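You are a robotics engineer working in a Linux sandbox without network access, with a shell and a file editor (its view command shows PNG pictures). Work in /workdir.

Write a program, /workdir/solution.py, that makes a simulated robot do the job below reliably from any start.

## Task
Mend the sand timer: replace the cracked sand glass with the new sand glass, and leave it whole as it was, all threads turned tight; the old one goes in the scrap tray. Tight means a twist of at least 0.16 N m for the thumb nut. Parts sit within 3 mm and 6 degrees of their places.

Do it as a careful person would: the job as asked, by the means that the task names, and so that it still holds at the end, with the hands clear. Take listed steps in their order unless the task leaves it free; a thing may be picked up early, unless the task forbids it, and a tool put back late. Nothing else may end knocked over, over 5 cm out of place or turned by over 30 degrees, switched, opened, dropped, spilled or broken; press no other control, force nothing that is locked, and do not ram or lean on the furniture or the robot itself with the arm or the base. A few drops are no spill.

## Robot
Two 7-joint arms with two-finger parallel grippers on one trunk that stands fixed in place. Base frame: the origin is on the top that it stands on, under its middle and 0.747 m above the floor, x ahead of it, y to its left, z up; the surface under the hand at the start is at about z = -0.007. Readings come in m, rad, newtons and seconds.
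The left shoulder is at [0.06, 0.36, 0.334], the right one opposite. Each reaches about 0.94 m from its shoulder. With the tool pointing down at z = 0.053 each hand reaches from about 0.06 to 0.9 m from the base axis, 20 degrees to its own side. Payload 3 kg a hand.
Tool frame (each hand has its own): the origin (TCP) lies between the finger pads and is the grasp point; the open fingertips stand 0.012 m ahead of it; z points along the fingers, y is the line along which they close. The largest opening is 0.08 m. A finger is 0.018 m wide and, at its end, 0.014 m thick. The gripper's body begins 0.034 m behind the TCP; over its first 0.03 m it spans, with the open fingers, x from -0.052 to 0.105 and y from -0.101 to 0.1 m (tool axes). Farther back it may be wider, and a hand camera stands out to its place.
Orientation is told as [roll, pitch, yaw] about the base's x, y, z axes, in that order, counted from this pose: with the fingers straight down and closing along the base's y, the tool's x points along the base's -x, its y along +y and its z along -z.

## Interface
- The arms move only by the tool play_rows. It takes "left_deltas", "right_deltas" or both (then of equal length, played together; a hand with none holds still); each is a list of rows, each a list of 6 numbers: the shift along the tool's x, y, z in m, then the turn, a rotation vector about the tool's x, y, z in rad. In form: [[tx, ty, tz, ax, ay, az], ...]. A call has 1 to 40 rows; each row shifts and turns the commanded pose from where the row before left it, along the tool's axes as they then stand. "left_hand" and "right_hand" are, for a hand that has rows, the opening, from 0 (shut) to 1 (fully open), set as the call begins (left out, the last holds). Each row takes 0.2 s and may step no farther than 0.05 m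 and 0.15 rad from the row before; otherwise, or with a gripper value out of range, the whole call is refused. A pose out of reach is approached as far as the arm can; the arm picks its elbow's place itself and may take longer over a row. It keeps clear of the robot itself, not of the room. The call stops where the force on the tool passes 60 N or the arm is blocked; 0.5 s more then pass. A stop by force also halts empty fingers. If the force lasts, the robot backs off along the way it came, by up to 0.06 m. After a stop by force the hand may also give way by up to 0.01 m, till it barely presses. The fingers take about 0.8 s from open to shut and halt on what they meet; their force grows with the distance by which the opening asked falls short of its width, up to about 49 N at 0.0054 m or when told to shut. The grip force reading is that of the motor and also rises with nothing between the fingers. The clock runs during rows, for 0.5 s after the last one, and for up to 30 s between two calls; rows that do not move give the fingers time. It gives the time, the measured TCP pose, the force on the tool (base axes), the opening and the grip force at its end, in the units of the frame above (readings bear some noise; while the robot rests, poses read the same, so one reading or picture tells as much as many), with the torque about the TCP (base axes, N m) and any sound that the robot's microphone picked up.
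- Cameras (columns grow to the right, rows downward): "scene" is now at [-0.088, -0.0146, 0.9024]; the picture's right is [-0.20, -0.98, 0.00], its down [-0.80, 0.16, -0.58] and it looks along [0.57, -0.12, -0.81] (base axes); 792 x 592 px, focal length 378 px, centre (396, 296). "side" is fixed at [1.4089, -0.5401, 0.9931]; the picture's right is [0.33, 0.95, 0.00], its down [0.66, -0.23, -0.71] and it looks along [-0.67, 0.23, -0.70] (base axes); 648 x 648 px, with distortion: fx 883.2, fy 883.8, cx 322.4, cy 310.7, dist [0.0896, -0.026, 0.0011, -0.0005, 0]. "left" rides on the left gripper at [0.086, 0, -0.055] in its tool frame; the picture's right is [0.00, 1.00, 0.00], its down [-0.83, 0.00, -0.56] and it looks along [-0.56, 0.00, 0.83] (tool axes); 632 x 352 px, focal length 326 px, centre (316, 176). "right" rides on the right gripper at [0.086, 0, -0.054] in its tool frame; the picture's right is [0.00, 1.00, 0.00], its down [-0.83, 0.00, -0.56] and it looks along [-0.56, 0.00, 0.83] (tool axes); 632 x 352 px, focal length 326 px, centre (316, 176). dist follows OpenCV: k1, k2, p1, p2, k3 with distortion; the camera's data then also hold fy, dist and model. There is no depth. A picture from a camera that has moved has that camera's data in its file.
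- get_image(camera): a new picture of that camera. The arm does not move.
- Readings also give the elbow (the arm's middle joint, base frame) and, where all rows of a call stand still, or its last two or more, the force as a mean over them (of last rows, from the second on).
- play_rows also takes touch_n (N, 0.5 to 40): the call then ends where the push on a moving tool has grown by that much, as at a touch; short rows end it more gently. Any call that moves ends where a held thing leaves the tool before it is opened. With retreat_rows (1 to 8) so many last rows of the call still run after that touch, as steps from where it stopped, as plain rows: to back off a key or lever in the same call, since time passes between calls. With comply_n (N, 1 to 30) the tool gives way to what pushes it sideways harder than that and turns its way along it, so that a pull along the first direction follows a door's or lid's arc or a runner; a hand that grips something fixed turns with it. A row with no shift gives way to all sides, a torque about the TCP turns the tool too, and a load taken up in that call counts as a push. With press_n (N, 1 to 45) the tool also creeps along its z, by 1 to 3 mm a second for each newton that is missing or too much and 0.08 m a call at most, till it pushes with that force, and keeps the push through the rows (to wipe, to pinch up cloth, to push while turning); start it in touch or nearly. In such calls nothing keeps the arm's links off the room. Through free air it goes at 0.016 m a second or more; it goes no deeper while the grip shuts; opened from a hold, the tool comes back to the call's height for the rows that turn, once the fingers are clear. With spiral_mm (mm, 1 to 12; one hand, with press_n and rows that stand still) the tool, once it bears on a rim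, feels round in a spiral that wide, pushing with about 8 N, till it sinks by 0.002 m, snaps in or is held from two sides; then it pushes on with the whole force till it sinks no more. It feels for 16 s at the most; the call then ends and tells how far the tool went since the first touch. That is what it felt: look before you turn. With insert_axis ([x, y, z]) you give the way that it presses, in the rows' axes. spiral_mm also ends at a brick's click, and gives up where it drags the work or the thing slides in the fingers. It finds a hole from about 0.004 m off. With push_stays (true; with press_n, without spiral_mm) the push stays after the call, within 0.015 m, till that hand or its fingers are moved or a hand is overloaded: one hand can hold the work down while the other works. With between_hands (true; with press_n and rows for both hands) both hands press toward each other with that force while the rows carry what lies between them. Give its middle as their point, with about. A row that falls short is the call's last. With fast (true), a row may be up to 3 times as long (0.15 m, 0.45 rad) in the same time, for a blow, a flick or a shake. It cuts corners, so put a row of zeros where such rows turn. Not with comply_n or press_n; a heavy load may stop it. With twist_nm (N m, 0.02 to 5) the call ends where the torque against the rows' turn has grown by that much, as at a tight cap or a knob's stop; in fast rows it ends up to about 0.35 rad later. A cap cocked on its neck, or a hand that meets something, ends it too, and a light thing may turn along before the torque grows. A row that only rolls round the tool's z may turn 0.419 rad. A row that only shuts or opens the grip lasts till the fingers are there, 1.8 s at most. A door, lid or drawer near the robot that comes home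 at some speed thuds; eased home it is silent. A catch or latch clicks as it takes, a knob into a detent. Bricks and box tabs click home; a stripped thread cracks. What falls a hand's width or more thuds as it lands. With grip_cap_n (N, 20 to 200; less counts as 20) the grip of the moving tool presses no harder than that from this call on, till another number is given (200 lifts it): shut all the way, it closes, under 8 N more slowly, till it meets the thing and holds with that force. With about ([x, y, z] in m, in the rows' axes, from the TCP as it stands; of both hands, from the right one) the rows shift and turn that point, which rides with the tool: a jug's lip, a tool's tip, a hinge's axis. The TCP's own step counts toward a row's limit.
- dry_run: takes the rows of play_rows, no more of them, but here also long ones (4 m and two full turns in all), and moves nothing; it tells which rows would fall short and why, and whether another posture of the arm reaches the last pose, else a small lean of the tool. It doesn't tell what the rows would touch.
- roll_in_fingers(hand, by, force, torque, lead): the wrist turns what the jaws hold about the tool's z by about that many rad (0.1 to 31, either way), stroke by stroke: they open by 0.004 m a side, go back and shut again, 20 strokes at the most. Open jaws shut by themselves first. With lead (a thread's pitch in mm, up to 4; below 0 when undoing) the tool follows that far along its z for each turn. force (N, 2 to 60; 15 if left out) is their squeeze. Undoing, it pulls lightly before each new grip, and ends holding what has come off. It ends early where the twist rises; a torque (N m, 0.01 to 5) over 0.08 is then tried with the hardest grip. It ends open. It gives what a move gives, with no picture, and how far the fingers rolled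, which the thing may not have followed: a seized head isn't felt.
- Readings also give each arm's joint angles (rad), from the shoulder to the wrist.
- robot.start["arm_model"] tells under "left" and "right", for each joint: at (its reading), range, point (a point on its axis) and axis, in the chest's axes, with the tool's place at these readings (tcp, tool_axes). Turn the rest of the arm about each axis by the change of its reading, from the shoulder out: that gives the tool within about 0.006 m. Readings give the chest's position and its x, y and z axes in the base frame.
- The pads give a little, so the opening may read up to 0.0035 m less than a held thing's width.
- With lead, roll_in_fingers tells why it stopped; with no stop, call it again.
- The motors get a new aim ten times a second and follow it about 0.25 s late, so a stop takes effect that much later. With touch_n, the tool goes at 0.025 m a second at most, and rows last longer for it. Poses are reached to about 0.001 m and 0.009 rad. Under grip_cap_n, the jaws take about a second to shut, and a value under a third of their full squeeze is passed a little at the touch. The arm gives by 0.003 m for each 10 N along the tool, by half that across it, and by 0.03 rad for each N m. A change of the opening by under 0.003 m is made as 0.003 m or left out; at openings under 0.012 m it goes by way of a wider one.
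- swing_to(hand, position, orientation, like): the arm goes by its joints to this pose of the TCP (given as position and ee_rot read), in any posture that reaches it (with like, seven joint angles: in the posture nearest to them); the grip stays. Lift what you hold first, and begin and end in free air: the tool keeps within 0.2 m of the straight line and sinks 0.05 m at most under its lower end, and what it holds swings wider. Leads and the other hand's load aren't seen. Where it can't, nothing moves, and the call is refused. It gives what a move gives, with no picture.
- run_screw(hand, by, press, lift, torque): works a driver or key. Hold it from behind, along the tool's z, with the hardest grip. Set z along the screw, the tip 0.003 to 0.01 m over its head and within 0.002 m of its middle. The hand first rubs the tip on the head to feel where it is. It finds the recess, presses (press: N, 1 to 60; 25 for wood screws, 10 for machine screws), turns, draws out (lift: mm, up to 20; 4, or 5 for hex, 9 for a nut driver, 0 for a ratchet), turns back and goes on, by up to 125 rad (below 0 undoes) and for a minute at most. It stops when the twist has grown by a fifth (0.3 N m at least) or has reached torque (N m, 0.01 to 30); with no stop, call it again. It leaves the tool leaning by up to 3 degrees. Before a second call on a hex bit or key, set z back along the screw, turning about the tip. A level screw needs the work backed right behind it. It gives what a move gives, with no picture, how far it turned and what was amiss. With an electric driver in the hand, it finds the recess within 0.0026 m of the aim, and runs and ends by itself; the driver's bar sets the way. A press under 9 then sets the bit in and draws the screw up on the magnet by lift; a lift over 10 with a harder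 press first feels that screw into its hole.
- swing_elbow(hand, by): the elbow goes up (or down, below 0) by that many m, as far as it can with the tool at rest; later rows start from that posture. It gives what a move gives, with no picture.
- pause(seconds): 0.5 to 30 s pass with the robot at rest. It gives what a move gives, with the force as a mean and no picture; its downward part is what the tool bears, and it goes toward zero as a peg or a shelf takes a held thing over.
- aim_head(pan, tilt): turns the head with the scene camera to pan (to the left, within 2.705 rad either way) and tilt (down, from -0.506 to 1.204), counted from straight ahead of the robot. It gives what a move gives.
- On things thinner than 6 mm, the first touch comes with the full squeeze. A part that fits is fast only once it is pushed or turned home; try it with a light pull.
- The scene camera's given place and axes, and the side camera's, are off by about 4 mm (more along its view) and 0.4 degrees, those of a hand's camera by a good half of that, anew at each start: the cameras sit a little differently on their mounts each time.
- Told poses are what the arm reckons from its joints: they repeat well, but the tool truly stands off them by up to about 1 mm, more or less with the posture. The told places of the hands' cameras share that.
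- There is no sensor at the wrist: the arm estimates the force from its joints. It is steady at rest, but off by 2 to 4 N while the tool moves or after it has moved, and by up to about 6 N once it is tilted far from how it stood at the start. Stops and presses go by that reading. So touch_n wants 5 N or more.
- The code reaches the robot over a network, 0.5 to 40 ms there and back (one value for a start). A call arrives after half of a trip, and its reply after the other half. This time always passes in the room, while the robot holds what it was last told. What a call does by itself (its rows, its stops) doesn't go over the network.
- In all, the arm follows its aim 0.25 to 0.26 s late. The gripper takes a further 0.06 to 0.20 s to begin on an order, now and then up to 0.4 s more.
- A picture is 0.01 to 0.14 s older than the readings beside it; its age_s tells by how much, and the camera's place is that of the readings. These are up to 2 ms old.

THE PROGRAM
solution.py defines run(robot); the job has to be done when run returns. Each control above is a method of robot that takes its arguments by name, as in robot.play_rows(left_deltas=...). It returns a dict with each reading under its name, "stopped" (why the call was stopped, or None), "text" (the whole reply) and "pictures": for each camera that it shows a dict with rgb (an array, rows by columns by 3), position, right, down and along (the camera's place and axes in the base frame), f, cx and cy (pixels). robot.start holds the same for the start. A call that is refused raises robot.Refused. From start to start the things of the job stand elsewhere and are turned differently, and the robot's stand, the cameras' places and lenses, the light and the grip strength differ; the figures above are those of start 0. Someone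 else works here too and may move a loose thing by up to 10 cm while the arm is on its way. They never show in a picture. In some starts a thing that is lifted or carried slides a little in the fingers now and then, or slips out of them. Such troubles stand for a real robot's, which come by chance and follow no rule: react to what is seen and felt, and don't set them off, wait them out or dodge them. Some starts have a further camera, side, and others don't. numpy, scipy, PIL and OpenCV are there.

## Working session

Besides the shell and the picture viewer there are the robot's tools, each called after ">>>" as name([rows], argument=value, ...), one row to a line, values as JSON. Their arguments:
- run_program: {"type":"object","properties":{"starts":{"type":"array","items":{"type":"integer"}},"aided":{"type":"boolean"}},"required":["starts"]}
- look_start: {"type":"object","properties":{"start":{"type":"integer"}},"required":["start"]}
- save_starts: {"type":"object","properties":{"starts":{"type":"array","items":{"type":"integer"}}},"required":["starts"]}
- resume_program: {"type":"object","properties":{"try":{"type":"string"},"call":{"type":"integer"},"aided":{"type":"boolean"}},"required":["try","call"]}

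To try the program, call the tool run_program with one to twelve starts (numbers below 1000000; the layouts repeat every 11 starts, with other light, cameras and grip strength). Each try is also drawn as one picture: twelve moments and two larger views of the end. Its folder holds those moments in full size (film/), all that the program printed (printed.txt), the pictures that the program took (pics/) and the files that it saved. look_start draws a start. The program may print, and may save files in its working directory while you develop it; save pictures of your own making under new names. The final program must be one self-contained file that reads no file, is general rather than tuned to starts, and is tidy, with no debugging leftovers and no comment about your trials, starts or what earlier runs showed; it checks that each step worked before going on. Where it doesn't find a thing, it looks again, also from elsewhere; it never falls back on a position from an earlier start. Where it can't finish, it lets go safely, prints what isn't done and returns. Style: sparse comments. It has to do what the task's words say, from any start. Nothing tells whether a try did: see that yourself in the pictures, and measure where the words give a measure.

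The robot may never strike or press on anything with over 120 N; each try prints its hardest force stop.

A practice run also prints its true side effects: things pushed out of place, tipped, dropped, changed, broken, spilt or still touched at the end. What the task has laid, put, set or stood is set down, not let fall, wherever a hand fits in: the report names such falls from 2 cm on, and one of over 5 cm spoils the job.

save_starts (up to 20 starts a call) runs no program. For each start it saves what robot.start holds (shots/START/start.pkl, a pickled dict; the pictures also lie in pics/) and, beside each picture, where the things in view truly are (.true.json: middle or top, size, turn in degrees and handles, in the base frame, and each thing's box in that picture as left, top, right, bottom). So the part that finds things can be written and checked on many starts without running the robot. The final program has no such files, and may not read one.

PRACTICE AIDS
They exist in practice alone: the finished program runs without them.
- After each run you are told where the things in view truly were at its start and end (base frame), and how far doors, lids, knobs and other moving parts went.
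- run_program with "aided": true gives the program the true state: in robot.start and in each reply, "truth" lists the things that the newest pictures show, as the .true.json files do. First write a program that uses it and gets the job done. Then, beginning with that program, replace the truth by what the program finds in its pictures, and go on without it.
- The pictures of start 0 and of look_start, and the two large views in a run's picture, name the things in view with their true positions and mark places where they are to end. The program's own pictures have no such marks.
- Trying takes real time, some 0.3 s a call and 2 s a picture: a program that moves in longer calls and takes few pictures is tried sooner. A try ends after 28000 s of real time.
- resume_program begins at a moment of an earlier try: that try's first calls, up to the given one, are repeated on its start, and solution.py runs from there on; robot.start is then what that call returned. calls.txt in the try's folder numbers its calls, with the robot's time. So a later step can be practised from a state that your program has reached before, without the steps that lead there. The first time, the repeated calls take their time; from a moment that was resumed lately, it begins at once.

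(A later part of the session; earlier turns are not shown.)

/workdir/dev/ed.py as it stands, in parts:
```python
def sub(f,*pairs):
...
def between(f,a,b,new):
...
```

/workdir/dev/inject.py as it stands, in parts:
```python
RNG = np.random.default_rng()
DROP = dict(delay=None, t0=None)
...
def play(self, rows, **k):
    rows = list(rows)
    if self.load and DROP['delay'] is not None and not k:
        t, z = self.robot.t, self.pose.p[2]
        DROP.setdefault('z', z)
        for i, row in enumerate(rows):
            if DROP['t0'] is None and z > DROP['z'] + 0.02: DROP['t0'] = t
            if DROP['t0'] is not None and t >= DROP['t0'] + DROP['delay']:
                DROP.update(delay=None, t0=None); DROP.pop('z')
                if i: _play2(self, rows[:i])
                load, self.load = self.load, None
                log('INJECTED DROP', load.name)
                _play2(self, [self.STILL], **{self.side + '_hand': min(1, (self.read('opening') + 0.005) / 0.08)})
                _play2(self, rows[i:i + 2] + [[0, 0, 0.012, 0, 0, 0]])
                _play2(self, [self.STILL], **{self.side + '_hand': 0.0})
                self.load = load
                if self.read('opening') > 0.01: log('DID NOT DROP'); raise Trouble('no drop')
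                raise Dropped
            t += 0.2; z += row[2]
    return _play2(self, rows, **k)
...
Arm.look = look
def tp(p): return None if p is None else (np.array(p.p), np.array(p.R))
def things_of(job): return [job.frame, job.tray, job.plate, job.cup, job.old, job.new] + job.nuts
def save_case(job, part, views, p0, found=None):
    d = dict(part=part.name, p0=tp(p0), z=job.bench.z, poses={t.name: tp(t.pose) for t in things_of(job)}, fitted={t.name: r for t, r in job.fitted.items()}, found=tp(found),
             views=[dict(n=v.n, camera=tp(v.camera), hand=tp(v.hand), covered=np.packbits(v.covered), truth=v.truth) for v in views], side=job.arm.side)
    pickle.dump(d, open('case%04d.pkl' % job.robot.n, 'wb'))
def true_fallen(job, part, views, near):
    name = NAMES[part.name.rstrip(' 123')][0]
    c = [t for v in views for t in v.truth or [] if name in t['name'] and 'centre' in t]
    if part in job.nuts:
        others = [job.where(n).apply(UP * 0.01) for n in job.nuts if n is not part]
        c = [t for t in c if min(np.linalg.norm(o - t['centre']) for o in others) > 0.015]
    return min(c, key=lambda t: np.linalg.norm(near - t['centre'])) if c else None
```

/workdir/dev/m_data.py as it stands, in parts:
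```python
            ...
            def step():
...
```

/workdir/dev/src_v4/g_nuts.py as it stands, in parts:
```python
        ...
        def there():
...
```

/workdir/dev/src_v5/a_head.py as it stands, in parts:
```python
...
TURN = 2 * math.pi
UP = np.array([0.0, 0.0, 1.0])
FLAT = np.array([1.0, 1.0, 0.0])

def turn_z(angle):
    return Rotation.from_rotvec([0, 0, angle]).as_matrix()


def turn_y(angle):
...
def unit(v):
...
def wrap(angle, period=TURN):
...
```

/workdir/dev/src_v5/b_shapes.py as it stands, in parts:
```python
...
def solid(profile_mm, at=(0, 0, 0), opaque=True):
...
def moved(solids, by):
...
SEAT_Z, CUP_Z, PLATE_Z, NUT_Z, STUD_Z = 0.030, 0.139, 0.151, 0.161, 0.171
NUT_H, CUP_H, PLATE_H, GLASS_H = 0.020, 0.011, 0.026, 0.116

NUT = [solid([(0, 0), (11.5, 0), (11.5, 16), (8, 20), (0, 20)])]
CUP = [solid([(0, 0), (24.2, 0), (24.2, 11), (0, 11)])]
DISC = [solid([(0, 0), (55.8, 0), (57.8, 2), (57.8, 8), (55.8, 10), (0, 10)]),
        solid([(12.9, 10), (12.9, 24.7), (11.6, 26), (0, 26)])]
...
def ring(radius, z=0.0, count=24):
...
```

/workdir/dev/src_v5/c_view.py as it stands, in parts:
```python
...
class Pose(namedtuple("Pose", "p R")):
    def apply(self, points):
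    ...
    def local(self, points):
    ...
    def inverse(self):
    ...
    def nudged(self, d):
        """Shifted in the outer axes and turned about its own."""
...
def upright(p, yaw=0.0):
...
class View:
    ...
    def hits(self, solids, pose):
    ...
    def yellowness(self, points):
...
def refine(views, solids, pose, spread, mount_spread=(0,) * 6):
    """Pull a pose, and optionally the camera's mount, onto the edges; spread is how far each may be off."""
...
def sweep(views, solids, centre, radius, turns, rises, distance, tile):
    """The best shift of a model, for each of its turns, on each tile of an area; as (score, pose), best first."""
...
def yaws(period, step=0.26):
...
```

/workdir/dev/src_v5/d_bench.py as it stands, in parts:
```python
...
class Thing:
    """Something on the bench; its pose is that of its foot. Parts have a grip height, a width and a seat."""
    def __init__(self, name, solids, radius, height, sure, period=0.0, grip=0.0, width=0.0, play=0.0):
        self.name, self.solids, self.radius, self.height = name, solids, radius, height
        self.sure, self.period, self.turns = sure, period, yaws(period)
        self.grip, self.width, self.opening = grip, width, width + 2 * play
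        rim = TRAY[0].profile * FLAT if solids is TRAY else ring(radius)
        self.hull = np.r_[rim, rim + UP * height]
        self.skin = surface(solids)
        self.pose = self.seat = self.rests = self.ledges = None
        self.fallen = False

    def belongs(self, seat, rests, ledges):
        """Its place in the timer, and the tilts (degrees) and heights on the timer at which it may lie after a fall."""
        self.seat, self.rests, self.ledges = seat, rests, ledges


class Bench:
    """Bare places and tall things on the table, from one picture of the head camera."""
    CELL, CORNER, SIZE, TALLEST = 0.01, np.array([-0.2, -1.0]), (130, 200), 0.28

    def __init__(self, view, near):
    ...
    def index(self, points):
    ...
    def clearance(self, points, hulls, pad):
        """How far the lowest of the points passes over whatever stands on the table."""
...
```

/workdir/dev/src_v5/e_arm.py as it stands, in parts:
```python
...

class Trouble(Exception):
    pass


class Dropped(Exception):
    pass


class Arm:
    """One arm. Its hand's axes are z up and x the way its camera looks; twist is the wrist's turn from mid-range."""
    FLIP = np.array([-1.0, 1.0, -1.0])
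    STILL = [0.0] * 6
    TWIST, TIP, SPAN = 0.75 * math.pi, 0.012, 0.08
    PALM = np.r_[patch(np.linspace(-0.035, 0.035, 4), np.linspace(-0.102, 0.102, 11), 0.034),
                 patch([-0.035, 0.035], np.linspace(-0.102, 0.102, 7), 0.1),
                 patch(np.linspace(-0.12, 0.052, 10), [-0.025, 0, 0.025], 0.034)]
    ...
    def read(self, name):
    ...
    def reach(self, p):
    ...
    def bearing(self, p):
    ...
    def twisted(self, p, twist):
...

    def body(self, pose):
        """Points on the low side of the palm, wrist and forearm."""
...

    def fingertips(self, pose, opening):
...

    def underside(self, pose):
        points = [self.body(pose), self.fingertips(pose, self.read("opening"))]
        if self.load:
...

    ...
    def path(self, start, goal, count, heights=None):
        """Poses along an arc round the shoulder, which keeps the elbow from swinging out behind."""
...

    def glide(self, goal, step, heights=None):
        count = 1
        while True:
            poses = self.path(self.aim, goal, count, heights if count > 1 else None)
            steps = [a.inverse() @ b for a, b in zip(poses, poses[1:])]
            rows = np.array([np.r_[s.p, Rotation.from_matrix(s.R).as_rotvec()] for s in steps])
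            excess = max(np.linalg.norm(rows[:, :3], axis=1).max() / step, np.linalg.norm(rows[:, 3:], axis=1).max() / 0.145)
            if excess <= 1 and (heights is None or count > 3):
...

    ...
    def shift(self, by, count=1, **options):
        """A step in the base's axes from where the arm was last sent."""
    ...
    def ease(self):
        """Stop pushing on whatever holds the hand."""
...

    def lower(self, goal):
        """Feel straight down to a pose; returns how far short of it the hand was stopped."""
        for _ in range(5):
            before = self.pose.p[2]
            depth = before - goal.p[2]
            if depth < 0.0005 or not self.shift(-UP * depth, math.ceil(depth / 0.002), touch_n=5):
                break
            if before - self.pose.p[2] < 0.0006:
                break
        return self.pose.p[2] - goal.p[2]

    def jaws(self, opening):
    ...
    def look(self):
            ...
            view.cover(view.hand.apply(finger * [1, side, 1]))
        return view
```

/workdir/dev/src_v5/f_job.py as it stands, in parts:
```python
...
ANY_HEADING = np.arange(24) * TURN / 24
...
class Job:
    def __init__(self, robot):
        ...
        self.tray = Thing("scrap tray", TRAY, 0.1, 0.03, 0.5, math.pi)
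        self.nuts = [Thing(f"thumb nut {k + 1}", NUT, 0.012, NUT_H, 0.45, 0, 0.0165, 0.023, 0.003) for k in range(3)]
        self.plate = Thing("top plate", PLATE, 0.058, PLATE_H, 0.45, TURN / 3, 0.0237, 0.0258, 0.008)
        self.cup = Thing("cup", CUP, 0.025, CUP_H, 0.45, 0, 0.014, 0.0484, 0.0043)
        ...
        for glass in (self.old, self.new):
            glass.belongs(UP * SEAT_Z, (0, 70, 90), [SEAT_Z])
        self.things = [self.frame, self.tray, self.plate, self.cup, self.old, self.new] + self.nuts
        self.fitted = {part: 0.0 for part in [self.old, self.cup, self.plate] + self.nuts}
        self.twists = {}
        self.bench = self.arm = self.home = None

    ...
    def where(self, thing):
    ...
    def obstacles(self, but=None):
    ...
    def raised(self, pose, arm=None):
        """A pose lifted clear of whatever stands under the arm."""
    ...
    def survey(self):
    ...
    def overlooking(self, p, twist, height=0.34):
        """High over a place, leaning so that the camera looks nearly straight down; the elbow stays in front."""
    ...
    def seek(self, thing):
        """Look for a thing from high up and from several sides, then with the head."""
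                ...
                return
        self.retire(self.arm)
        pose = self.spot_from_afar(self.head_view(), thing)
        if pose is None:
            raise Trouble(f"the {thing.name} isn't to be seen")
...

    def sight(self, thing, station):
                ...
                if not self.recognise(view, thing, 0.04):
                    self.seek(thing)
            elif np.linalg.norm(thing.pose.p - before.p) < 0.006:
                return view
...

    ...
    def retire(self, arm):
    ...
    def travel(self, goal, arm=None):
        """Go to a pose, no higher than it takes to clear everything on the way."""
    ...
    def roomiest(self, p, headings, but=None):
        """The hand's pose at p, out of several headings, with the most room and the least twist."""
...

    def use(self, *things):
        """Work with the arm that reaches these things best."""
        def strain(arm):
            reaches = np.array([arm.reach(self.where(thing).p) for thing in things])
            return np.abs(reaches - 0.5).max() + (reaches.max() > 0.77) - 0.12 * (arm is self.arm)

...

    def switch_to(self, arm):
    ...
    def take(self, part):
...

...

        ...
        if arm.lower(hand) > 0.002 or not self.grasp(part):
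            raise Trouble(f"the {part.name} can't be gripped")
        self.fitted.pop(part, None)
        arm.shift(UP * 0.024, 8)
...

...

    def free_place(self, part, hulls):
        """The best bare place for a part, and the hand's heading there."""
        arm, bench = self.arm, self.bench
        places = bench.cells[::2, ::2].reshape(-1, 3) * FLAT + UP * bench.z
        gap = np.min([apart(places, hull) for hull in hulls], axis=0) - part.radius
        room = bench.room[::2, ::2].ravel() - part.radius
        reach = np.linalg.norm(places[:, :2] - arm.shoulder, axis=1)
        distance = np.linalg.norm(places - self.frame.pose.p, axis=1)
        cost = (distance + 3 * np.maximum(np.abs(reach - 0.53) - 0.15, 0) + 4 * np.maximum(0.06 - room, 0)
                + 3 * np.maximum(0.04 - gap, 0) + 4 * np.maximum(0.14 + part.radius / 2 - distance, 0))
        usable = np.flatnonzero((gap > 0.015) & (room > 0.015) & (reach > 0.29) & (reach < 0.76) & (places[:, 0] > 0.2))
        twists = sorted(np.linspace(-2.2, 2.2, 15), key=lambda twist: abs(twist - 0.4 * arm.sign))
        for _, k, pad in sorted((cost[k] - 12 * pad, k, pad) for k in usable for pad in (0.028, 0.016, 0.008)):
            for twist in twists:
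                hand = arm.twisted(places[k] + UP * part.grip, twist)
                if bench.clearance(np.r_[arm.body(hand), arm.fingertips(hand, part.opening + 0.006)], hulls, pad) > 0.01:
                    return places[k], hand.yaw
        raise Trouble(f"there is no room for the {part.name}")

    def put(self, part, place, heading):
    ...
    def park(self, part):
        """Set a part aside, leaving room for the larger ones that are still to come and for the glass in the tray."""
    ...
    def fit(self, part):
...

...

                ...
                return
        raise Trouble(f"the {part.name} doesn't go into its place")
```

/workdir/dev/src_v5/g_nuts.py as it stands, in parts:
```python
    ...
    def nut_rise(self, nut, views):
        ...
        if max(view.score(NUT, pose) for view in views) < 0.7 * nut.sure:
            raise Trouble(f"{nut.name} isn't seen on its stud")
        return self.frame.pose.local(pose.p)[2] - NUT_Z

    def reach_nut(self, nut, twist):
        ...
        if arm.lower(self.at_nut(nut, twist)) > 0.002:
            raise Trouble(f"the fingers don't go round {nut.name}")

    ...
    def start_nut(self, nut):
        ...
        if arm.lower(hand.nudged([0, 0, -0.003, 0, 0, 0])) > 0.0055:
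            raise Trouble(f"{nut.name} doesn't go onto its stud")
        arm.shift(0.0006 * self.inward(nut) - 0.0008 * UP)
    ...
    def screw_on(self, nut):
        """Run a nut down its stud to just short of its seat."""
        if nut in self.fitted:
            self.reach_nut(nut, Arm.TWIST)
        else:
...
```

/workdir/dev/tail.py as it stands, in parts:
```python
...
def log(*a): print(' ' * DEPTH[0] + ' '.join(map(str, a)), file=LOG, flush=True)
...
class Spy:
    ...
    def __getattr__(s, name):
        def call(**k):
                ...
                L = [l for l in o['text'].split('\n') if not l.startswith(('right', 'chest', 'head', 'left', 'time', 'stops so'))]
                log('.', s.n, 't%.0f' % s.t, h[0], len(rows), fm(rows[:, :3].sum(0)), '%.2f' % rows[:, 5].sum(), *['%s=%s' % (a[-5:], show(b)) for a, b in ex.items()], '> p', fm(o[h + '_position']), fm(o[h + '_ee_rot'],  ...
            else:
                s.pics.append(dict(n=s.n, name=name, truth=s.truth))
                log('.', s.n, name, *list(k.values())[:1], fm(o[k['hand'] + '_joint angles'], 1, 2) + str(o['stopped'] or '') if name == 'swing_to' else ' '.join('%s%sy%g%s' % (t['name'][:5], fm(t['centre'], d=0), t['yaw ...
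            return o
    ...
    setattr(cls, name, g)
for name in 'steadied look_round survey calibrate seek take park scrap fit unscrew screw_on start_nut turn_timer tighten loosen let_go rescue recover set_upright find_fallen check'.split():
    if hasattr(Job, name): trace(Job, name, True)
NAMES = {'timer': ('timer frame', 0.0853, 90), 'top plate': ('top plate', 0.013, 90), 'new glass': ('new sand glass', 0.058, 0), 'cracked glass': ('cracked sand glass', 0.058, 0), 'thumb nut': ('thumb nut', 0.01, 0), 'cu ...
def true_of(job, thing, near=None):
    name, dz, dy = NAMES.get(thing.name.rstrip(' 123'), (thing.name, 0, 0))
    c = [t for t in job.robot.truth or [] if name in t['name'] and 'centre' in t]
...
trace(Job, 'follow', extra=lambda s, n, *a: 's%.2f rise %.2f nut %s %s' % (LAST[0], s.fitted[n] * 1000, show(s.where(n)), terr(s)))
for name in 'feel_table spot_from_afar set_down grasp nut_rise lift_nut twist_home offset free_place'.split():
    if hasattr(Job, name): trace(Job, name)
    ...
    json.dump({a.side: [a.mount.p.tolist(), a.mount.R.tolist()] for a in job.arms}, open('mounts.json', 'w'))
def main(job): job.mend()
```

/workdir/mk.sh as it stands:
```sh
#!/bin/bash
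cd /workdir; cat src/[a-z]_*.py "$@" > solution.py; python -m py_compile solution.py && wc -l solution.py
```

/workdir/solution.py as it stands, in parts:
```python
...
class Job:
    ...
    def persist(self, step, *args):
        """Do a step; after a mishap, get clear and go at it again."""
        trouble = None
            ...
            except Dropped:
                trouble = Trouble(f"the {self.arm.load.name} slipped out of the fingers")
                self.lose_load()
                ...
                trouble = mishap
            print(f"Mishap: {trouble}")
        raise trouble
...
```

```bash
cd /workdir && cat > /tmp/e.py <<'EOF'
exec(open('/workdir/dev/ed.py').read())
sub('b_shapes.py',
("NUT = [solid([(0, 0), (11.5, 0),", "NUT = [solid([(3, 0), (11.5, 0),"),
("CUP = [solid([(0, 0), (24.2, 0),", "CUP = [solid([(16.2, 0), (24.2, 0),"))
sub('d_bench.py',
("""        self.pose = self.seat = self.rests = self.ledges = None
        self.fallen = False
""", """        self.girths = [(grip - 0.006, width)]
        self.pose = self.seat = self.rests = self.ledges = None
        self.astray = False
"""),
("""        self.seat, self.rests, self.ledges = seat, rests, ledges
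""", """        self.seat, self.rests, self.ledges = seat, rests, ledges

    def doubt(self, why):
        \"\"\"Mark a part as one that has to be looked for afresh; returns the mishap.\"\"\"
        self.astray = True
        return Trouble(f"the {self.name} {why}")
"""))
sub('a_head.py', ("""def turn_z(angle):""", """class Trouble(Exception):
    \"\"\"A step went wrong and may be tried again.\"\"\"


class Dropped(Exception):
    \"\"\"The held part has left the fingers.\"\"\"


class Stuck(Exception):
    \"\"\"The job can't go on.\"\"\"


def turn_z(angle):"""))
between('e_arm.py', "class Trouble(Exception):", "class Arm:", "")
sub('e_arm.py',
("""    def underside(self, pose):""", """    def room(self, pose, opening, points):
        \"\"\"How far the fingers, the palm and the camera stay off points as the hand comes along its axis to a pose.\"\"\"
        x, y, z = pose.local(points).T
        y, half = np.abs(y), opening / 2
        blocks = [(-0.009, 0.009, half, half + 0.015, -self.TIP), (-0.011, 0.011, half, half + 0.025, 0.008),
                  (-0.013, 0.013, half, half + 0.035, 0.021), (-0.033, 0.033, -1, 0.102, 0.034),
                  (-0.115, 0.052, -1, 0.025, 0.034)]
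        return min(np.max([x0 - x, x - x1, y0 - y, y - y1, z0 - z], axis=0).min() for x0, x1, y0, y1, z0 in blocks)

    def underside(self, pose):"""),
("""    def glide(self, goal, step, heights=None):
        count = 1
        while True:
            poses = self.path(self.aim, goal, count, heights if count > 1 else None)
            steps = [a.inverse() @ b for a, b in zip(poses, poses[1:])]
            rows = np.array([np.r_[s.p, Rotation.from_matrix(s.R).as_rotvec()] for s in steps])
""", """    def rows_to(self, goal, count, heights=None):
        poses = self.path(self.aim, goal, count, heights if count > 1 else None)
        steps = [a.inverse() @ b for a, b in zip(poses, poses[1:])]
        return np.array([np.r_[s.p, Rotation.from_matrix(s.R).as_rotvec()] for s in steps])

    def reaches(self, goal):
        rows = self.rows_to(goal, 12) * np.r_[self.FLIP, self.FLIP]
        return "fall short" not in self.robot.dry_run(**{f"{self.side}_deltas": rows.tolist()})["text"]

    def glide(self, goal, step, heights=None):
        count = 1
        while True:
            rows = self.rows_to(goal, count, heights)
"""),
("""    def lower(self, goal):
        \"\"\"Feel straight down to a pose; returns how far short of it the hand was stopped.\"\"\"
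        for _ in range(5):
            before = self.pose.p[2]
            depth = before - goal.p[2]
            if depth < 0.0005 or not self.shift(-UP * depth, math.ceil(depth / 0.002), touch_n=5):
                break
            if before - self.pose.p[2] < 0.0006:
                break
        return self.pose.p[2] - goal.p[2]
""", """    def lower(self, goal, up=UP):
        \"\"\"Feel straight down to a pose; returns how far short of it the hand was stopped.\"\"\"
        for _ in range(5):
            depth = (self.pose.p - goal.p) @ up
            if depth < 0.0005 or not self.shift(-up * depth, math.ceil(depth / 0.002), touch_n=5):
                break
            if depth - (self.pose.p - goal.p) @ up < 0.0006:
                break
        return (self.pose.p - goal.p) @ up
"""))
sub('f_job.py',
("""        self.nuts = [Thing(f"thumb nut {k + 1}", NUT, 0.012, NUT_H, 0.45, 0, 0.0165, 0.023, 0.003) for k in range(3)]
""", """        self.nuts = [Thing(f"{which} thumb nut", NUT, 0.012, NUT_H, 0.45, 0, 0.0165, 0.023, 0.003)
                     for which in ("first", "second", "third")]
"""),
("""            glass.belongs(UP * SEAT_Z, (0, 70, 90), [SEAT_Z])
""", """            glass.belongs(UP * SEAT_Z, (0, 15, 70, 90), [SEAT_Z])
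            glass.girths += [(0.087, 0.046), (0.029, 0.046)]
"""),
("        self.twists = {}\n", "        self.twists, self.missed = {}, []\n"),
("""                return
        self.retire(self.arm)
        pose = self.spot_from_afar""", """                return
        if thing.rests:
            raise thing.doubt("isn't where it was")
        self.retire(self.arm)
        pose = self.spot_from_afar"""),
("""                return view
        raise Trouble(f"the {thing.name} can't be made out")""", """                return view
        raise thing.doubt("can't be made out")"""),
("""            self.seek(thing)
        raise Trouble(f"the {thing.name} can't be made out")""", """            self.seek(thing)
        raise thing.doubt("can't be made out")"""),
("""    def use(self, *things):
        \"\"\"Work with the arm that reaches these things best.\"\"\"
        def strain(arm):
            reaches = np.array([arm.reach(self.where(thing).p) for thing in things])
""", """    def use(self, *places):
        \"\"\"Work with the arm that reaches these places best.\"\"\"
        def strain(arm):
            reaches = np.array([arm.reach(p) for p in places])
"""),
("""            raise Trouble(f"the {part.name} can't be gripped")
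        self.fitted.pop""", """            raise part.doubt("can't be gripped")
        self.fitted.pop"""),
("""    def free_place(self, part, hulls):
        \"\"\"The best bare place for a part, and the hand's heading there.\"\"\"
        arm, bench = self.arm, self.bench
""", """    def free_place(self, part, hulls, stances=(), margin=0.0):
        \"\"\"The best bare place for a part, and the hand's heading there; stances are further hand poses that need room.\"\"\"
        arm, bench, radius = self.arm, self.bench, part.radius + margin
"""),
("axis=0) - part.radius\n", "axis=0) - radius\n"),
(".ravel() - part.radius\n", ".ravel() - radius\n"),
("0.14 + part.radius / 2 - distance", "0.14 + radius / 2 - distance"),
("""                hand = arm.twisted(places[k] + UP * part.grip, twist)
                if bench.clearance(np.r_[arm.body(hand), arm.fingertips(hand, part.opening + 0.006)], hulls, pad) > 0.01:
                    return places[k], hand.yaw
""", """                spot = arm.twisted(places[k], twist)
                if all(arm.at_ease(spot @ stance) for stance in stances) and all(
                        clear(spot @ stance, pad) for stance in (upright(UP * part.grip), *stances)):
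                    return places[k], spot.yaw
"""),
("""        for _, k, pad in sorted(""", """
        def clear(hand, pad):
            return bench.clearance(np.r_[arm.body(hand), arm.fingertips(hand, part.opening + 0.006)], hulls, pad) > 0.01

        for _, k, pad in sorted("""),
("""        raise Trouble(f"the {part.name} doesn't go into its place")""", """        raise part.doubt("doesn't go into its place")"""))
sub('e_arm.py', ("""    def body(self, pose):""", """    def at_ease(self, pose):
        \"\"\"Whether the wrist of a leaning hand is neither cramped nor stretched.\"\"\"
        return 0.3 < self.reach(pose.apply(UP * 0.2)) < 0.75 and abs(self.twist(pose)) < self.TWIST - 0.4 * pose.tilt

    def body(self, pose):"""))
s=open('/workdir/src/g_nuts.py').read()
s=s.replace('''Trouble(f"{nut.name} isn't seen on its stud")''','''nut.doubt("isn't seen on its stud")''').replace('''Trouble(f"{nut.name} doesn't go onto its stud")''','''nut.doubt("doesn't go onto its stud")''')
s=s.replace('f"{nut.name}','f"the {nut.name}').replace("round {nut.name}","round the {nut.name}").replace("        if nut in self.fitted:\n            self.reach_nut","        if nut in self.fitted and not nut.astray:\n            self.reach_nut")
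open('/workdir/src/g_nuts.py','w').write(s)
EOF
python /tmp/e.py
cat > src/h_fallen.py <<'EOF'

    # -------- parts that have fallen

    def look_round(self, p, height):
        """Pictures of a place from four sides."""
        self.use(p)
        arm, views = self.arm, []
        arm.jaws(Arm.SPAN)
        back = 0.27 * (self.bench.z + height - p[2])
        for twist in np.array([2.2, 0.8, -0.8, -2.2]) * math.copysign(1, arm.twist(arm.aim)):
            self.travel(self.raised(self.overlooking(arm.twisted(p, twist).apply(np.array([-back, 0, 0])), twist, height)))
            views.append(self.look())
        return views

    def others(self, part):
        """Points on everything else that is known to stand on the table."""
        things = [t for t in self.things if t is not part and self.where(t) is not None]
        return np.concatenate([self.where(t).apply(t.skin) for t in things])

    def hunt(self, part, views, places):
        """The score and likeliest pose of a loose part, whichever way up; places are (middle, radius) of level areas."""
        middle = UP * part.height / 2
        solids, taken = moved(DISC if part is self.plate else part.solids, -middle), cKDTree(self.others(part))
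        skin, compass = part.skin - middle, yaws(TURN, 0.2 if part.height > 0.1 else 0.53)

        def pulled(pose):
            for spread in (0.008, 0.004):
                pose = refine(views, solids, pose, [0.004, 0.004, spread, 0.2, 0.2, 0])[0]
            return pose

        def score(pose):
            scores = np.array([view.score(solids, pose) for view in views])
            if part in self.nuts:
                brass = [view.yellowness(pose.p + ring(0.005)) - view.yellowness(pose.p + ring(0.02)) for view in views]
                scores += np.clip(brass, 0, 0.3) - 0.1
            return np.sort(scores) @ [0, 0.2, 0.4, 0.4] - 3 * max((taken.query(pose.apply(skin))[0] < 0.004).mean() - 0.5, 0)

        def evidence(pose):
            return sum((view.hits(solids, pose) - 0.25).sum() for view in views)

        found = []
        for level, radius in places:
            for tilt in part.rests:
                lean = turn_y(math.radians(tilt))
                rest = level - UP * (skin @ lean[2]).min()
                turns, rises = ([R @ lean for R in compass], [0.003]) if tilt % 180 else ([lean], [0, 0.004, 0.008])
                poses = sweep(views, solids, rest, radius, turns, rises, views[0].camera.p[2] - rest[2], 0.4 if tilt else 0.18)[0]
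                found += [pulled(pose) for _, pose in poses[:5]] or [Pose(rest, lean)]
        best = max(found, key=score)
        top = score(best)
        near = [pose for pose in found if np.linalg.norm(pose.p - best.p) < 0.02]
        if part in self.nuts:
            near += [pulled(Pose(best.p, R @ turn_y(math.pi / 2))) for R in compass]
        for _ in range(2):
            best = max(near, key=evidence)
            near += [pulled(best @ Pose(UP * k * part.height / 5 * (part.height < 0.1), turn_y(math.pi))) for k in (-1, 0, 1)]
        self.found = [(score(p), p) for p in found]; self.near = [(evidence(p), p) for p in near]
        return top, max(near, key=evidence) @ upright(-middle)

    def locate(self, part):
        """Search in and round the place where a part was last, then make sure of it from nearer by."""
        last, part.pose = self.where(part).p * FLAT + UP * self.bench.z, None
        self.fitted.pop(part, None)
        ledges = [(self.frame.pose.p + UP * z, 0.06) for z in part.ledges]
        for centre in (last + np.r_[np.zeros((1, 3)), ring(0.22, count=6)]).clip([0.28, -0.7, -1], [0.8, 0.7, 1]):
            score, pose = self.hunt(part, self.look_round(centre, 0.26), [(centre, 0.2)] + ledges)
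            if score > 0.8 * part.sure:
                skin = pose.apply(part.skin)
                level = np.r_[pose.apply(UP * part.height / 2)[:2], skin[:, 2].min()]
                views = self.look_round(level, skin[:, 2].max() + 0.11 - self.bench.z)
                score, pose = self.hunt(part, views, [(level - UP * 0.003, 0.015)])
                if score > 1.2 * part.sure:
                    return pose
        raise Stuck(f"the {part.name} is nowhere to be seen")

    def seated(self, part):
        off = self.frame.pose.local(part.pose.apply(np.outer([0, part.grip], UP))) - part.seat
        if np.abs(off[:, :2]).max() < 0.004 and -0.003 < off[0, 2] < 0.012 and part.pose.tilt < 0.4:
            self.fitted[part] = off[0, 2] if off[0, 2] > 0.002 else 0.0
        return part in self.fitted

    def handy(self, part):
        """Whether a part stands upright where it can be taken in the usual way."""
        if part.pose.tilt * max(part.radius, part.height / 2) > 0.003:
            return False
        p = part.pose.p
        part.pose = upright(np.r_[p[:2], self.bench.z] if p[2] < self.bench.z + 0.002 else p)
        self.use(p, self.frame.pose.p)
        self.arm.jaws(part.opening)
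        choices = ANY_HEADING.reshape(3, -1).T if part.period else [ANY_HEADING]
        hands = [self.roomiest(p + UP * part.grip, headings, part) for headings in choices]
        return 0.28 < self.arm.reach(p) < 0.77 and min(self.clearance(hand, part, pad=0.008) for hand in hands) > 0.004

    def landing(self, part, held):
        """How to hold the hand over the table so that a held part comes to stand, or else to lie; as (cost, pose)."""
        options, slack = [], 0.6 * math.atan2(part.width, part.height)
        for lean in np.radians(range(-55, 50, 5)):
            hand = Pose(np.zeros(3), turn_y(lean))
            load = hand @ held
            low = np.r_[load.apply(part.skin), self.arm.fingertips(hand, 0)][:, 2].min()
            if hand.apply(Arm.PALM)[:, 2].min() - low > 0.005:
                off = (wrap(math.atan2(load.R[0, 2], load.R[2, 2]) - np.radians([0, 90, -90, 180])) / slack) ** 2
                cost = (off + off ** 2 + [0, 2, 2.5, 4]).min() + 0.5 * lean ** 2
                options.append((cost, Pose(-np.r_[load.apply(UP * part.height / 2)[:2], low], hand.R)))
        return min(options, key=lambda option: option[0])

    def holds(self, part):
        """The ways to grip a part across its axis for which there is room, as (cost, hand's pose, width, part in the hand)."""
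        arm, axis = self.arm, part.pose.R[:, 2]
        pose = Pose(part.pose.p, turn_z(math.atan2(axis[1], axis[0])) @ turn_y(part.pose.tilt))
        others, hulls = self.others(part), self.obstacles(part)
        floor = np.clip(pose.apply(part.skin)[:, 2].min(), self.bench.z, self.bench.z + 0.014)
        for height, width in part.girths:
            for pitch in np.radians(range(-180, 180, 5)):
                hold = Pose(UP * height, turn_y(pitch)) @ upright(UP * 0.006)
                if arm.room(hold, width + 0.003, part.skin) < 0:
                    continue
                landing = self.landing(part, hold.inverse())[0]
                for hand in (pose @ upright([0, 0, 0], heading) @ hold for heading in ANY_HEADING):
                    if hand.tilt > 0.85 or abs(arm.twist(hand)) > Arm.TWIST:
                        continue
                    body = arm.body(hand)
                    room = min(arm.room(hand, width + 0.012, others), body[:, 2].min() - floor - 0.002,
                               4 * (arm.fingertips(hand, width + 0.012)[:, 2].min() - floor + 0.002),
                               self.bench.clearance(body, [], 0) + 0.008,
                               self.bench.clearance(body[len(Arm.PALM):], hulls, 0.004))
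                    if room > -0.001:
                        again = sum(np.linalg.norm(hand.p - old.p) < 0.01 and np.abs(hand.R - old.R).max() < 0.4
                                    for old in self.missed)
                        yield (landing + 0.5 * hand.tilt ** 2 + 600 * max(0.005 - room, 0) + 2.5 * (not arm.at_ease(hand))
                               + 0.05 * abs(arm.twist(hand)) + 2 * again), hand, width, hold.inverse()

    def pick_up(self, part):
        """Take a part however it lies, coming along the hand's axis from where the arm is in the clear."""
        self.use(part.pose.p)
        for arm in sorted(self.arms, key=lambda arm: arm is not self.arm):
            self.switch_to(arm)
            arm.jaws(part.opening)
            options = sorted(self.holds(part), key=lambda option: option[0])[:30]
            chosen = next((option for option in options if arm.reaches(option[1])), None)
            if chosen:
                break
        else:
            raise Stuck(f"the {part.name} lies out of reach")
        _, hand, width, held = chosen
        arm.jaws(width + 0.012)
        for distance in np.arange(0.04, 0.3, 0.02):
            ready = hand @ upright(UP * distance)
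            if self.clearance(ready) > 0.01:
                break
        self.travel(ready)
        try:
            if arm.lower(hand, hand.R[:, 2]) > 0.004 or abs(arm.jaws(0.0) - width) > 0.007:
                arm.jaws(width + 0.012)
                self.missed.append(hand)
            else:
                arm.load, arm.held = part, held
        finally:
            arm.shift(ready.p - hand.p, math.ceil(distance / 0.006))

    def lay_down(self, part):
        """Set a part down in a roomy place, as nearly upright as the hold on it allows."""
        arm = self.arm
        stance = self.landing(part, arm.held)[1]
        stances = [stance] + [Pose(np.array([part.height / 4, 0, 0.02]), turn_y(0.75))] * ((stance @ arm.held).tilt > 0.8)
        hand = upright(*self.free_place(part, self.obstacles(), stances, part.height / 3)) @ stance
        self.travel(Pose(hand.p + UP * 0.04, hand.R))
        arm.lower(Pose(hand.p - UP * 0.015, hand.R))
        part.pose, arm.load = arm.pose @ arm.held, None
        arm.jaws(arm.read("opening") + 0.016)
        arm.shift(hand.R[:, 2] * 0.07, 7)

    def recover(self, part):
        """Find a part that has gone astray, and bring it to stand where it can be taken."""
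        for _ in range(7):
            if self.arm.load:
                self.lay_down(part)
            part.pose = self.locate(part)
            if part is self.old and part.pose.R[:, 2] @ turn_z(self.arm.bearing(part.pose.p)) @ [0.2, 0, 1] < 0:
                part.pose = part.pose @ Pose(UP * part.height, turn_y(math.pi))
            if self.seated(part) or self.handy(part):
                part.astray = False
                return
            self.pick_up(part)
        raise Stuck(f"the {part.name} can't be set upright")
EOF
cat > src/i_main.py <<'EOF'

    # -------- all of it

    def back_off(self):
        arm = self.arm
        arm.ease()
        if not arm.load and arm.read("gripper_force") > 5:
            arm.jaws(arm.read("opening") + 0.007)
        arm.shift(arm.aim.R[:, 2] * np.clip(self.bench.z + 0.33 - arm.pose.p[2], 0, 0.045), 6)

    def persist(self, step, *args):
        """Do a step; after a mishap, get clear and go at it again."""
        trouble = None
        for _ in range(7):
            try:
                if trouble:
                    self.back_off()
                return step(*args)
            except Dropped:
                arm, part = self.arm, self.arm.load
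                part.pose, arm.load = arm.pose @ arm.held, None
                trouble = part.doubt("slipped out of the fingers")
            except (Trouble, self.robot.Refused) as mishap:
                trouble = mishap
            print(f"Mishap: {trouble}")
        raise Stuck(trouble)

    def carry(self, part, put, to):
        if part.astray:
            self.recover(part)
        if self.arm.load is not part:
            self.use(self.where(part).p, to.pose.p)
            self.take(part)
        put(part)

    def mend(self):
        frame = self.frame
        self.survey()
        self.persist(self.use, frame.pose.p, self.tray.pose.p)
        self.home, main = frame.pose, self.arm
        for nut in self.nuts:
            self.persist(self.steadied, nut, self.loosen, 1)
        self.persist(self.switch_to, main)
        for part in self.nuts + [self.plate, self.cup]:
            self.persist(self.carry, part, self.park, frame)
        self.persist(self.carry, self.old, self.scrap, self.tray)
        self.scrapped = True
        for part in (self.new, self.cup, self.plate):
            self.persist(self.carry, part, self.fit, frame)
        for nut in self.nuts:
            self.persist(self.screw_on, nut)
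        for nut in self.nuts:
            self.persist(self.steadied, nut, self.tighten, -1)
        self.persist(self.turn_timer, self.home.yaw)

    def leave(self):
        """Set down whatever is held and draw both hands off."""
        if self.arm:
            self.back_off()
            if self.arm.load:
                self.lay_down(self.arm.load)
        for arm in self.arms:
            self.retire(arm)

    def undone(self):
        return ([] if self.scrapped else ["the cracked glass isn't in the scrap tray"]) + [
            f"the {part.name} isn't in its place" for part in (self.new, self.cup, self.plate) if part not in self.fitted] + [
            f"the {nut.name} hasn't been tightened" for nut in self.nuts if nut not in self.twists]


def run(robot):
    job = Job(robot)
    for stage in (job.mend, job.leave):
        try:
            stage()
        except (Stuck, Trouble, Dropped, robot.Refused) as trouble:
            print(f"Stopped: {trouble}")
    print("Not done: " + "; ".join(job.undone()) if job.undone() else "The sand timer is mended.")
EOF
python - <<'EOF'
exec(open('/workdir/dev/ed.py').read())
sub('f_job.py',("        self.twists, self.missed = {}, []\n","        self.twists, self.missed, self.scrapped = {}, [], False\n"))
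s=open('/workdir/dev/tail.py').read()
s=s.replace("NAMES.get(thing.name.rstrip(' 123'), (thing.name, 0, 0))","NAMES.get('thumb nut' if 'nut' in thing.name else thing.name, (thing.name, 0, 0))")
s=s.replace("rescue recover set_upright find_fallen check","recover locate pick_up lay_down leave inspect").replace("twist_home offset free_place","offset free_place seated handy")
s=s.replace("def main(job): job.mend()","def main(job):\n    try: job.mend()\n    finally: job.leave(); print(job.undone(), [round(t, 2) for t in job.twists.values()])")
s=s.replace("log('.', s.n, name, *list(k.values())[:1],","log('.', s.n, name, o['text'][:200]) if name == 'dry_run' else log('.', s.n, name, *list(k.values())[:1],")
open('/workdir/dev/tail.py','w').write(s)
EOF
./mk.sh dev/tail.py; grep -n "fallen" src/*.py; cat dev/vis.py | head -40
```

```text
1742 solution.py
src/h_fallen.py:2:    # -------- parts that have fallen
import sys,json,glob,pickle
sys.path[:0]=['/workdir/dev','/workdir/v']
exec(''.join(open(f).read() for f in sorted(glob.glob('/workdir/src/[a-z]_*.py'))))
import ov
from ds import pics
from mont import mont
def lv(f): return View(ov.load(f))
def draw(v,items,s=2,edges=False,box=None):
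    im=cv2.resize(v.rgb[:,:,::-1],None,fx=s,fy=s,interpolation=cv2.INTER_CUBIC)
    if edges:
        v.find_edges()
        for u in v.edges: cv2.circle(im,tuple(np.int32((u+0.5)*s)),0,(255,255,0),-1)
    for so,po in items:
        pts,n,e,gap=v.match(so,po)
        for u,g in zip(v.project(po.apply(pts)),gap): cv2.circle(im,tuple(np.int32((u+0.5)*s)),1,(0,255,0) if g<1.6 else (0,0,255),-1)
    if box: im=im[box[1]*s:box[3]*s,box[0]*s:box[2]*s]
    return im
def T(t,name,i=0): return [x for x in t['truth'] if x['name']==name][i]
def tframe(t):
    f=T(t,'timer frame'); return upright(np.array(f['centre'])-[0,0,0.0853],math.radians(f['yaw']+90))
def timer(nuts=(0,1,2)):
    s=moved(DISC,UP*PLATE_Z)+FRAME
    for k in nuts: s=s+moved(NUT,POSTS[k]+UP*NUT_Z)
    return s
def grid(r,step,rz=0,sz=None):
    a=np.arange(-r,r+1e-9,step); z=np.arange(-rz,rz+1e-9,sz or step)
    return np.stack(np.meshgrid(a,a,z),-1).reshape(-1,3)
def single(v,S,p,r=0.009,rz=0.009):
    g=grid(r,0.001,rz,0.0015); sc=v.scan(S,p,g,2.5); p=Pose(p.p+g[sc.argmax()],p.R)
    return refine([v],S,p,[.003,.003,.003,0,0,.05])[0]
def calib(vs,S,p0):
    P=[single(v,S,p0) for v in vs]
    A=np.concatenate([np.c_[np.eye(3),-v.camera.R] for v in vs]+[np.c_[np.zeros((3,3)),np.eye(3)*0.1]])
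    x=np.linalg.lstsq(A,np.concatenate([q.p for q in P]+[np.zeros(3)]),rcond=None)[0]
    m0=upright(x[3:])
    for v in vs: v.camera=v.camera@m0
    q,m=refine(vs,S,Pose(x[:3],P[0].R),[.003,.003,.003,0,0,.05],[.002]*3+[.005]*3)
    for v in vs: v.camera=v.camera@m
    return q,m0@m
def shape_stats(items,names):
```

```bash
cd /workdir && python - <<'EOF'
s=open('dev/inject.py').read()
i=s.index("def tp(p)")
s=s[:i]+'''def tp(p): return None if p is None else (np.array(p.p), np.array(p.R))
def save_case(job, part, views, places, found=None):
    d = dict(part=part.name, places=places, z=job.bench.z, poses={t.name: tp(t.pose) for t in job.things}, fitted={t.name: r for t, r in job.fitted.items()}, found=tp(found),
             views=[dict(n=v.n, camera=tp(v.camera), hand=tp(v.hand), covered=np.packbits(v.covered), truth=v.truth) for v in views], side=job.arm.side,
             room=np.float32(job.bench.room), heights=np.float32(job.bench.heights))
    pickle.dump(d, open('case%04d.pkl' % job.robot.n, 'wb'))
def true_fallen(job, part, views, near):
    name = NAMES['thumb nut' if 'nut' in part.name else part.name][0]
    c = [t for v in views for t in v.truth or [] if name in t['name'] and 'centre' in t]
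    if part in job.nuts:
        others = [job.where(n).apply(UP * 0.01) for n in job.nuts if n is not part]
        c = [t for t in c if min(np.linalg.norm(o - t['centre']) for o in others) > 0.008]
    return min(c, key=lambda t: np.linalg.norm(near - t['centre'])) if c else None
_hunt = Job.hunt
def hunt(job, part, views, places):
    t0 = time.time(); s, pose = _hunt(job, part, views, places); save_case(job, part, views, places, pose)
    m = pose.apply(UP * part.height / 2); t = true_fallen(job, part, views, m) or dict(centre=[0, 0, 0], tilt=-1); rel = job.frame.pose.local(np.array(t['centre']))
    line = '%s s%.2f e%.1f t%d/%d r%d z%d' % (part.name[:5], s, 1000 * np.linalg.norm(m - t['centre']), math.degrees(pose.tilt), t['tilt'], 1000 * np.hypot(*rel[:2]), 1000 * rel[2])
    log('HUNT', len(places), line, '%ds' % (time.time() - t0))
    if len(places) == 1: print(line, end='; ')
    return s, pose
Job.hunt = hunt
import builtins
def print(*a, **k):
    if str(a[0]).startswith('Mishap'):
        log(*a)
        if 'slipped' in a[0] and DROP.pop('mine', 0): return
        return builtins.print('M:' + a[0][12:90], end='; ')
    builtins.print(*a, **k)
'''
s=s.replace("                raise Dropped\n","                DROP['mine'] = 1\n                raise Dropped\n")
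open('dev/inject.py','w').write(s)
EOF
cat > dev/m_glass.py <<'EOF'
def main(job):
    frame, part = job.frame, job.new
    job.survey(); job.persist(job.use, frame.pose.p, part.pose.p); job.home = frame.pose
    p0, left = part.pose.p.copy(), [2]
    def put(part):
        arm = job.arm
        if not left[0]: return job.park(part)
        left[0] -= 1
        d = (p0 - frame.pose.p) * FLAT
        p = frame.pose.p + unit(d) * RNG.uniform(0.1, max(0.12, min(np.linalg.norm(d), 0.22))) + UP * (0.118 + RNG.uniform(0.04, 0.1))
        job.travel(job.raised(arm.twisted(p, RNG.uniform(-2, 2)).nudged([0, 0, 0, 0, RNG.choice([-0.3, 0.3]), 0])))
        arm.load = None; arm.jaws(0.05); arm.load = part; DROP['mine'] = 1
        raise Dropped
    try: job.persist(job.carry, part, put, frame)
    finally: job.leave()
EOF
./mk.sh dev/tail.py dev/inject.py dev/m_glass.py
```

```text
1816 solution.py
```

>>> run_program(starts=[0,2,5,6,7,9], aided=true)

```text
start 0: the program ran to its end; ended at 99 s after 56 calls; force stops 0; side effects: none; picture: runs/041_start0/film.png
truly, at the start (base frame, m): timer frame middle [0.501, -0.275, 0.078], turned 107.0 degrees; new sand glass middle [0.351, 0.007, 0.059], turned 42.0 degrees; top plate middle [0.501, -0.275, 0.157], turned 107.0 degrees; thumb nut middle [0.458, -0.288, 0.164], turned 107.0 degrees; thumb nut middle [0.534, -0.306, 0.164], turned 107.0 degrees; thumb nut middle [0.511, -0.232, 0.164], turned 107.0 degrees; cracked sand glass middle [0.501, -0.275, 0.081], turned 107.0 degrees; scrap tray top [0.726, -0.397, -0.003], turned 141.0 degrees; timer leaflet middle [0.331, -0.377, 0.126], turned 131.0 degrees
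truly, at the end (base frame, m): timer frame middle [0.501, -0.275, 0.078], turned 107.0 degrees; new sand glass middle [0.449, -0.143, 0.017], turned 46.0 degrees; top plate middle [0.501, -0.275, 0.157], turned 107.0 degrees; thumb nut middle [0.458, -0.288, 0.164], turned 107.0 degrees; thumb nut middle [0.534, -0.306, 0.164], turned 107.0 degrees; thumb nut middle [0.511, -0.232, 0.164], turned 107.0 degrees; cracked sand glass middle [0.501, -0.275, 0.081], turned 107.0 degrees; scrap tray top [0.726, -0.397, -0.003], turned 141.0 degrees
FAILED 56 99.4 RecursionError('maximum recursion depth exceeded') File "solution.py", line 1673, in log

start 2: the program ran to its end; ended at 93 s after 47 calls; force stops 0; side effects: none; picture: runs/041_start2/film.png
truly, at the start (base frame, m): timer frame middle [0.363, 0.07, 0.081], turned 110.0 degrees; new sand glass middle [0.436, 0.281, 0.062], turned -157.0 degrees; top plate middle [0.363, 0.07, 0.159], turned 110.0 degrees; thumb nut middle [0.321, 0.055, 0.166], turned 110.0 degrees; thumb nut middle [0.398, 0.041, 0.166], turned 110.0 degrees; thumb nut middle [0.371, 0.114, 0.166], turned 110.0 degrees; cracked sand glass middle [0.363, 0.07, 0.084], turned 110.0 degrees; scrap tray top [0.39, -0.261, 0.0], turned 54.0 degrees; scrap tray middle [0.39, -0.261, 0.011], turned 54.0 degrees; spares board middle [0.472, 0.321, 0.003], turned 75.0 degrees
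truly, at the end (base frame, m): timer frame middle [0.363, 0.07, 0.081], turned 110.0 degrees; new sand glass middle [0.425, 0.185, 0.021], turned -160.0 degrees; top plate middle [0.363, 0.07, 0.159], turned 110.0 degrees; thumb nut middle [0.321, 0.055, 0.166], turned 110.0 degrees; thumb nut middle [0.398, 0.041, 0.166], turned 110.0 degrees; thumb nut middle [0.371, 0.114, 0.166], turned 110.0 degrees; cracked sand glass middle [0.363, 0.07, 0.084], turned 110.0 degrees; scrap tray top [0.39, -0.261, 0.0], turned 54.0 degrees; polishing cloth middle [0.35, 0.616, 0.023], its own corners [[0.365, 0.6, -0.003], [0.334, 0.709, 0.004], [0.324, 0.558, 0.048], [0.322, 0.499, -0.003]], 19% lying open
FAILED 47 93.3 RecursionError('maximum recursion depth exceeded') File "solution.py", line 1673, in log

start 5: the program ran to its end; ended at 95 s after 53 calls; force stops 0; side effects: none; picture: runs/041_start5/film.png
truly, at the start (base frame, m): timer frame middle [0.472, -0.207, 0.081], turned 170.0 degrees; new sand glass middle [0.343, 0.012, 0.061], turned 110.0 degrees; top plate middle [0.472, -0.207, 0.159], turned 170.0 degrees; thumb nut middle [0.465, -0.252, 0.166], turned 170.0 degrees; thumb nut middle [0.514, -0.191, 0.166], turned 170.0 degrees; thumb nut middle [0.437, -0.178, 0.166], turned 170.0 degrees; cracked sand glass middle [0.472, -0.207, 0.083], turned 170.0 degrees; scrap tray top [0.754, -0.347, -0.001], turned 108.0 degrees; timer leaflet middle [0.278, -0.292, 0.128], turned 137.0 degrees; spares board middle [0.354, 0.063, 0.002], turned 112.0 degrees
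truly, at the end (base frame, m): timer frame middle [0.473, -0.207, 0.081], turned 170.0 degrees; new sand glass middle [0.421, -0.127, 0.053], turned 145.0 degrees; top plate middle [0.473, -0.207, 0.159], turned 170.0 degrees; thumb nut middle [0.465, -0.251, 0.166], turned 170.0 degrees; thumb nut middle [0.515, -0.191, 0.166], turned 170.0 degrees; thumb nut middle [0.438, -0.178, 0.166], turned 170.0 degrees; cracked sand glass middle [0.473, -0.207, 0.083], turned 170.0 degrees; scrap tray top [0.754, -0.347, -0.001], turned 108.0 degrees
FAILED 53 94.6 RecursionError('maximum recursion depth exceeded') File "solution.py", line 1673, in log

start 6: the program ran to its end; ended at 93 s after 43 calls; force stops 0; side effects: none; picture: runs/041_start6/film.png
truly, at the start (base frame, m): timer frame middle [0.425, -0.062, 0.077], turned 112.0 degrees; new sand glass middle [0.54, 0.219, 0.058], turned 4.0 degrees; top plate middle [0.425, -0.062, 0.155], turned 112.0 degrees; thumb nut middle [0.383, -0.079, 0.162], turned 112.0 degrees; thumb nut middle [0.46, -0.089, 0.162], turned 112.0 degrees; thumb nut middle [0.431, -0.017, 0.162], turned 112.0 degrees; cracked sand glass middle [0.425, -0.062, 0.08], turned 112.0 degrees; scrap tray top [0.502, -0.276, -0.004], turned 67.0 degrees; scrap tray middle [0.502, -0.276, 0.007], turned 67.0 degrees; spares board middle [0.516, 0.294, -0.001], turned 82.0 degrees; timer leaflet middle [0.192, 0.068, 0.125], turned 81.0 degrees
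truly, at the end (base frame, m): timer frame middle [0.425, -0.062, 0.077], turned 112.0 degrees; new sand glass middle [0.425, 0.073, 0.015], turned -104.0 degrees; top plate middle [0.425, -0.062, 0.155], turned 112.0 degrees; thumb nut middle [0.383, -0.079, 0.162], turned 112.0 degrees; thumb nut middle [0.46, -0.089, 0.162], turned 112.0 degrees; thumb nut middle [0.431, -0.017, 0.162], turned 112.0 degrees; cracked sand glass middle [0.425, -0.062, 0.08], turned 112.0 degrees; scrap tray top [0.502, -0.276, -0.004], turned 67.0 degrees; polishing cloth middle [0.359, 0.565, 0.019], its own corners [[0.374, 0.549, -0.007], [0.343, 0.658, 0.0], [0.332, 0.507, 0.044], [0.33, 0.448, -0.007]], 19% lying open
FAILED 43 93.4 RecursionError('maximum recursion depth exceeded') File "solution.py", line 1673, in log

start 7: the program ran to its end; ended at 88 s after 48 calls; force stops 0; side effects: none; picture: runs/041_start7/film.png
truly, at the start (base frame, m): timer frame middle [0.499, 0.13, 0.081], turned 133.0 degrees; new sand glass middle [0.411, 0.318, 0.061], turned -158.0 degrees; top plate middle [0.498, 0.13, 0.159], turned 133.0 degrees; thumb nut middle [0.466, 0.099, 0.166], turned 133.0 degrees; thumb nut middle [0.542, 0.117, 0.166], turned 133.0 degrees; thumb nut middle [0.488, 0.174, 0.166], turned 133.0 degrees; cracked sand glass middle [0.499, 0.13, 0.083], turned 133.0 degrees; scrap tray top [0.49, -0.223, -0.001], turned 104.0 degrees; spares board middle [0.439, 0.363, 0.002], turned 88.0 degrees; scrap tray middle [0.49, -0.223, 0.01], turned 104.0 degrees
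truly, at the end (base frame, m): timer frame middle [0.499, 0.13, 0.081], turned 134.0 degrees; new sand glass middle [0.431, 0.227, 0.024], turned -177.0 degrees; top plate middle [0.499, 0.13, 0.159], turned 134.0 degrees; thumb nut middle [0.466, 0.099, 0.166], turned 134.0 degrees; thumb nut middle [0.542, 0.117, 0.166], turned 134.0 degrees; thumb nut middle [0.488, 0.174, 0.166], turned 134.0 degrees; cracked sand glass middle [0.499, 0.13, 0.083], turned 133.0 degrees; scrap tray top [0.49, -0.223, -0.001], turned 104.0 degrees; polishing cloth middle [0.337, 0.627, 0.023], its own corners [[0.352, 0.612, -0.004], [0.319, 0.721, 0.004], [0.312, 0.569, 0.048], [0.311, 0.51, -0.004]], 19% lying open
FAILED 48 87.9 RecursionError('maximum recursion depth exceeded') File "solution.py", line 1673, in log

start 9: the program ran to its end; ended at 90 s after 44 calls; force stops 0; side effects: none; picture: runs/041_start9/film.png
truly, at the start (base frame, m): timer frame middle [0.448, -0.053, 0.076], turned 48.0 degrees; new sand glass middle [0.372, 0.283, 0.057], turned 82.0 degrees; top plate middle [0.448, -0.053, 0.154], turned 48.0 degrees; thumb nut middle [0.415, -0.023, 0.161], turned 48.0 degrees; thumb nut middle [0.439, -0.097, 0.161], turned 48.0 degrees; thumb nut middle [0.491, -0.039, 0.161], turned 48.0 degrees; cracked sand glass middle [0.448, -0.053, 0.079], turned 48.0 degrees; scrap tray top [0.517, -0.245, -0.005], turned 63.0 degrees; scrap tray middle [0.517, -0.245, 0.006], turned 63.0 degrees
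truly, at the end (base frame, m): timer frame middle [0.448, -0.053, 0.076], turned 48.0 degrees; new sand glass middle [0.402, 0.073, 0.014], turned -3.0 degrees; top plate middle [0.448, -0.053, 0.154], turned 48.0 degrees; thumb nut middle [0.415, -0.023, 0.161], turned 48.0 degrees; thumb nut middle [0.439, -0.097, 0.161], turned 48.0 degrees; thumb nut middle [0.491, -0.039, 0.161], turned 48.0 degrees; cracked sand glass middle [0.448, -0.053, 0.079], turned 48.0 degrees; scrap tray top [0.517, -0.245, -0.005], turned 63.0 degrees
FAILED 44 89.7 RecursionError('maximum recursion depth exceeded') File "solution.py", line 1673, in log
```

```bash
cd /workdir && sed -i "s/    if str(a\[0\]).startswith('Mishap'):/    if str(a[0]).startswith('Mishap') and not k:/" dev/inject.py && ./mk.sh dev/tail.py dev/inject.py dev/m_glass.py
```

```text
1816 solution.py
```

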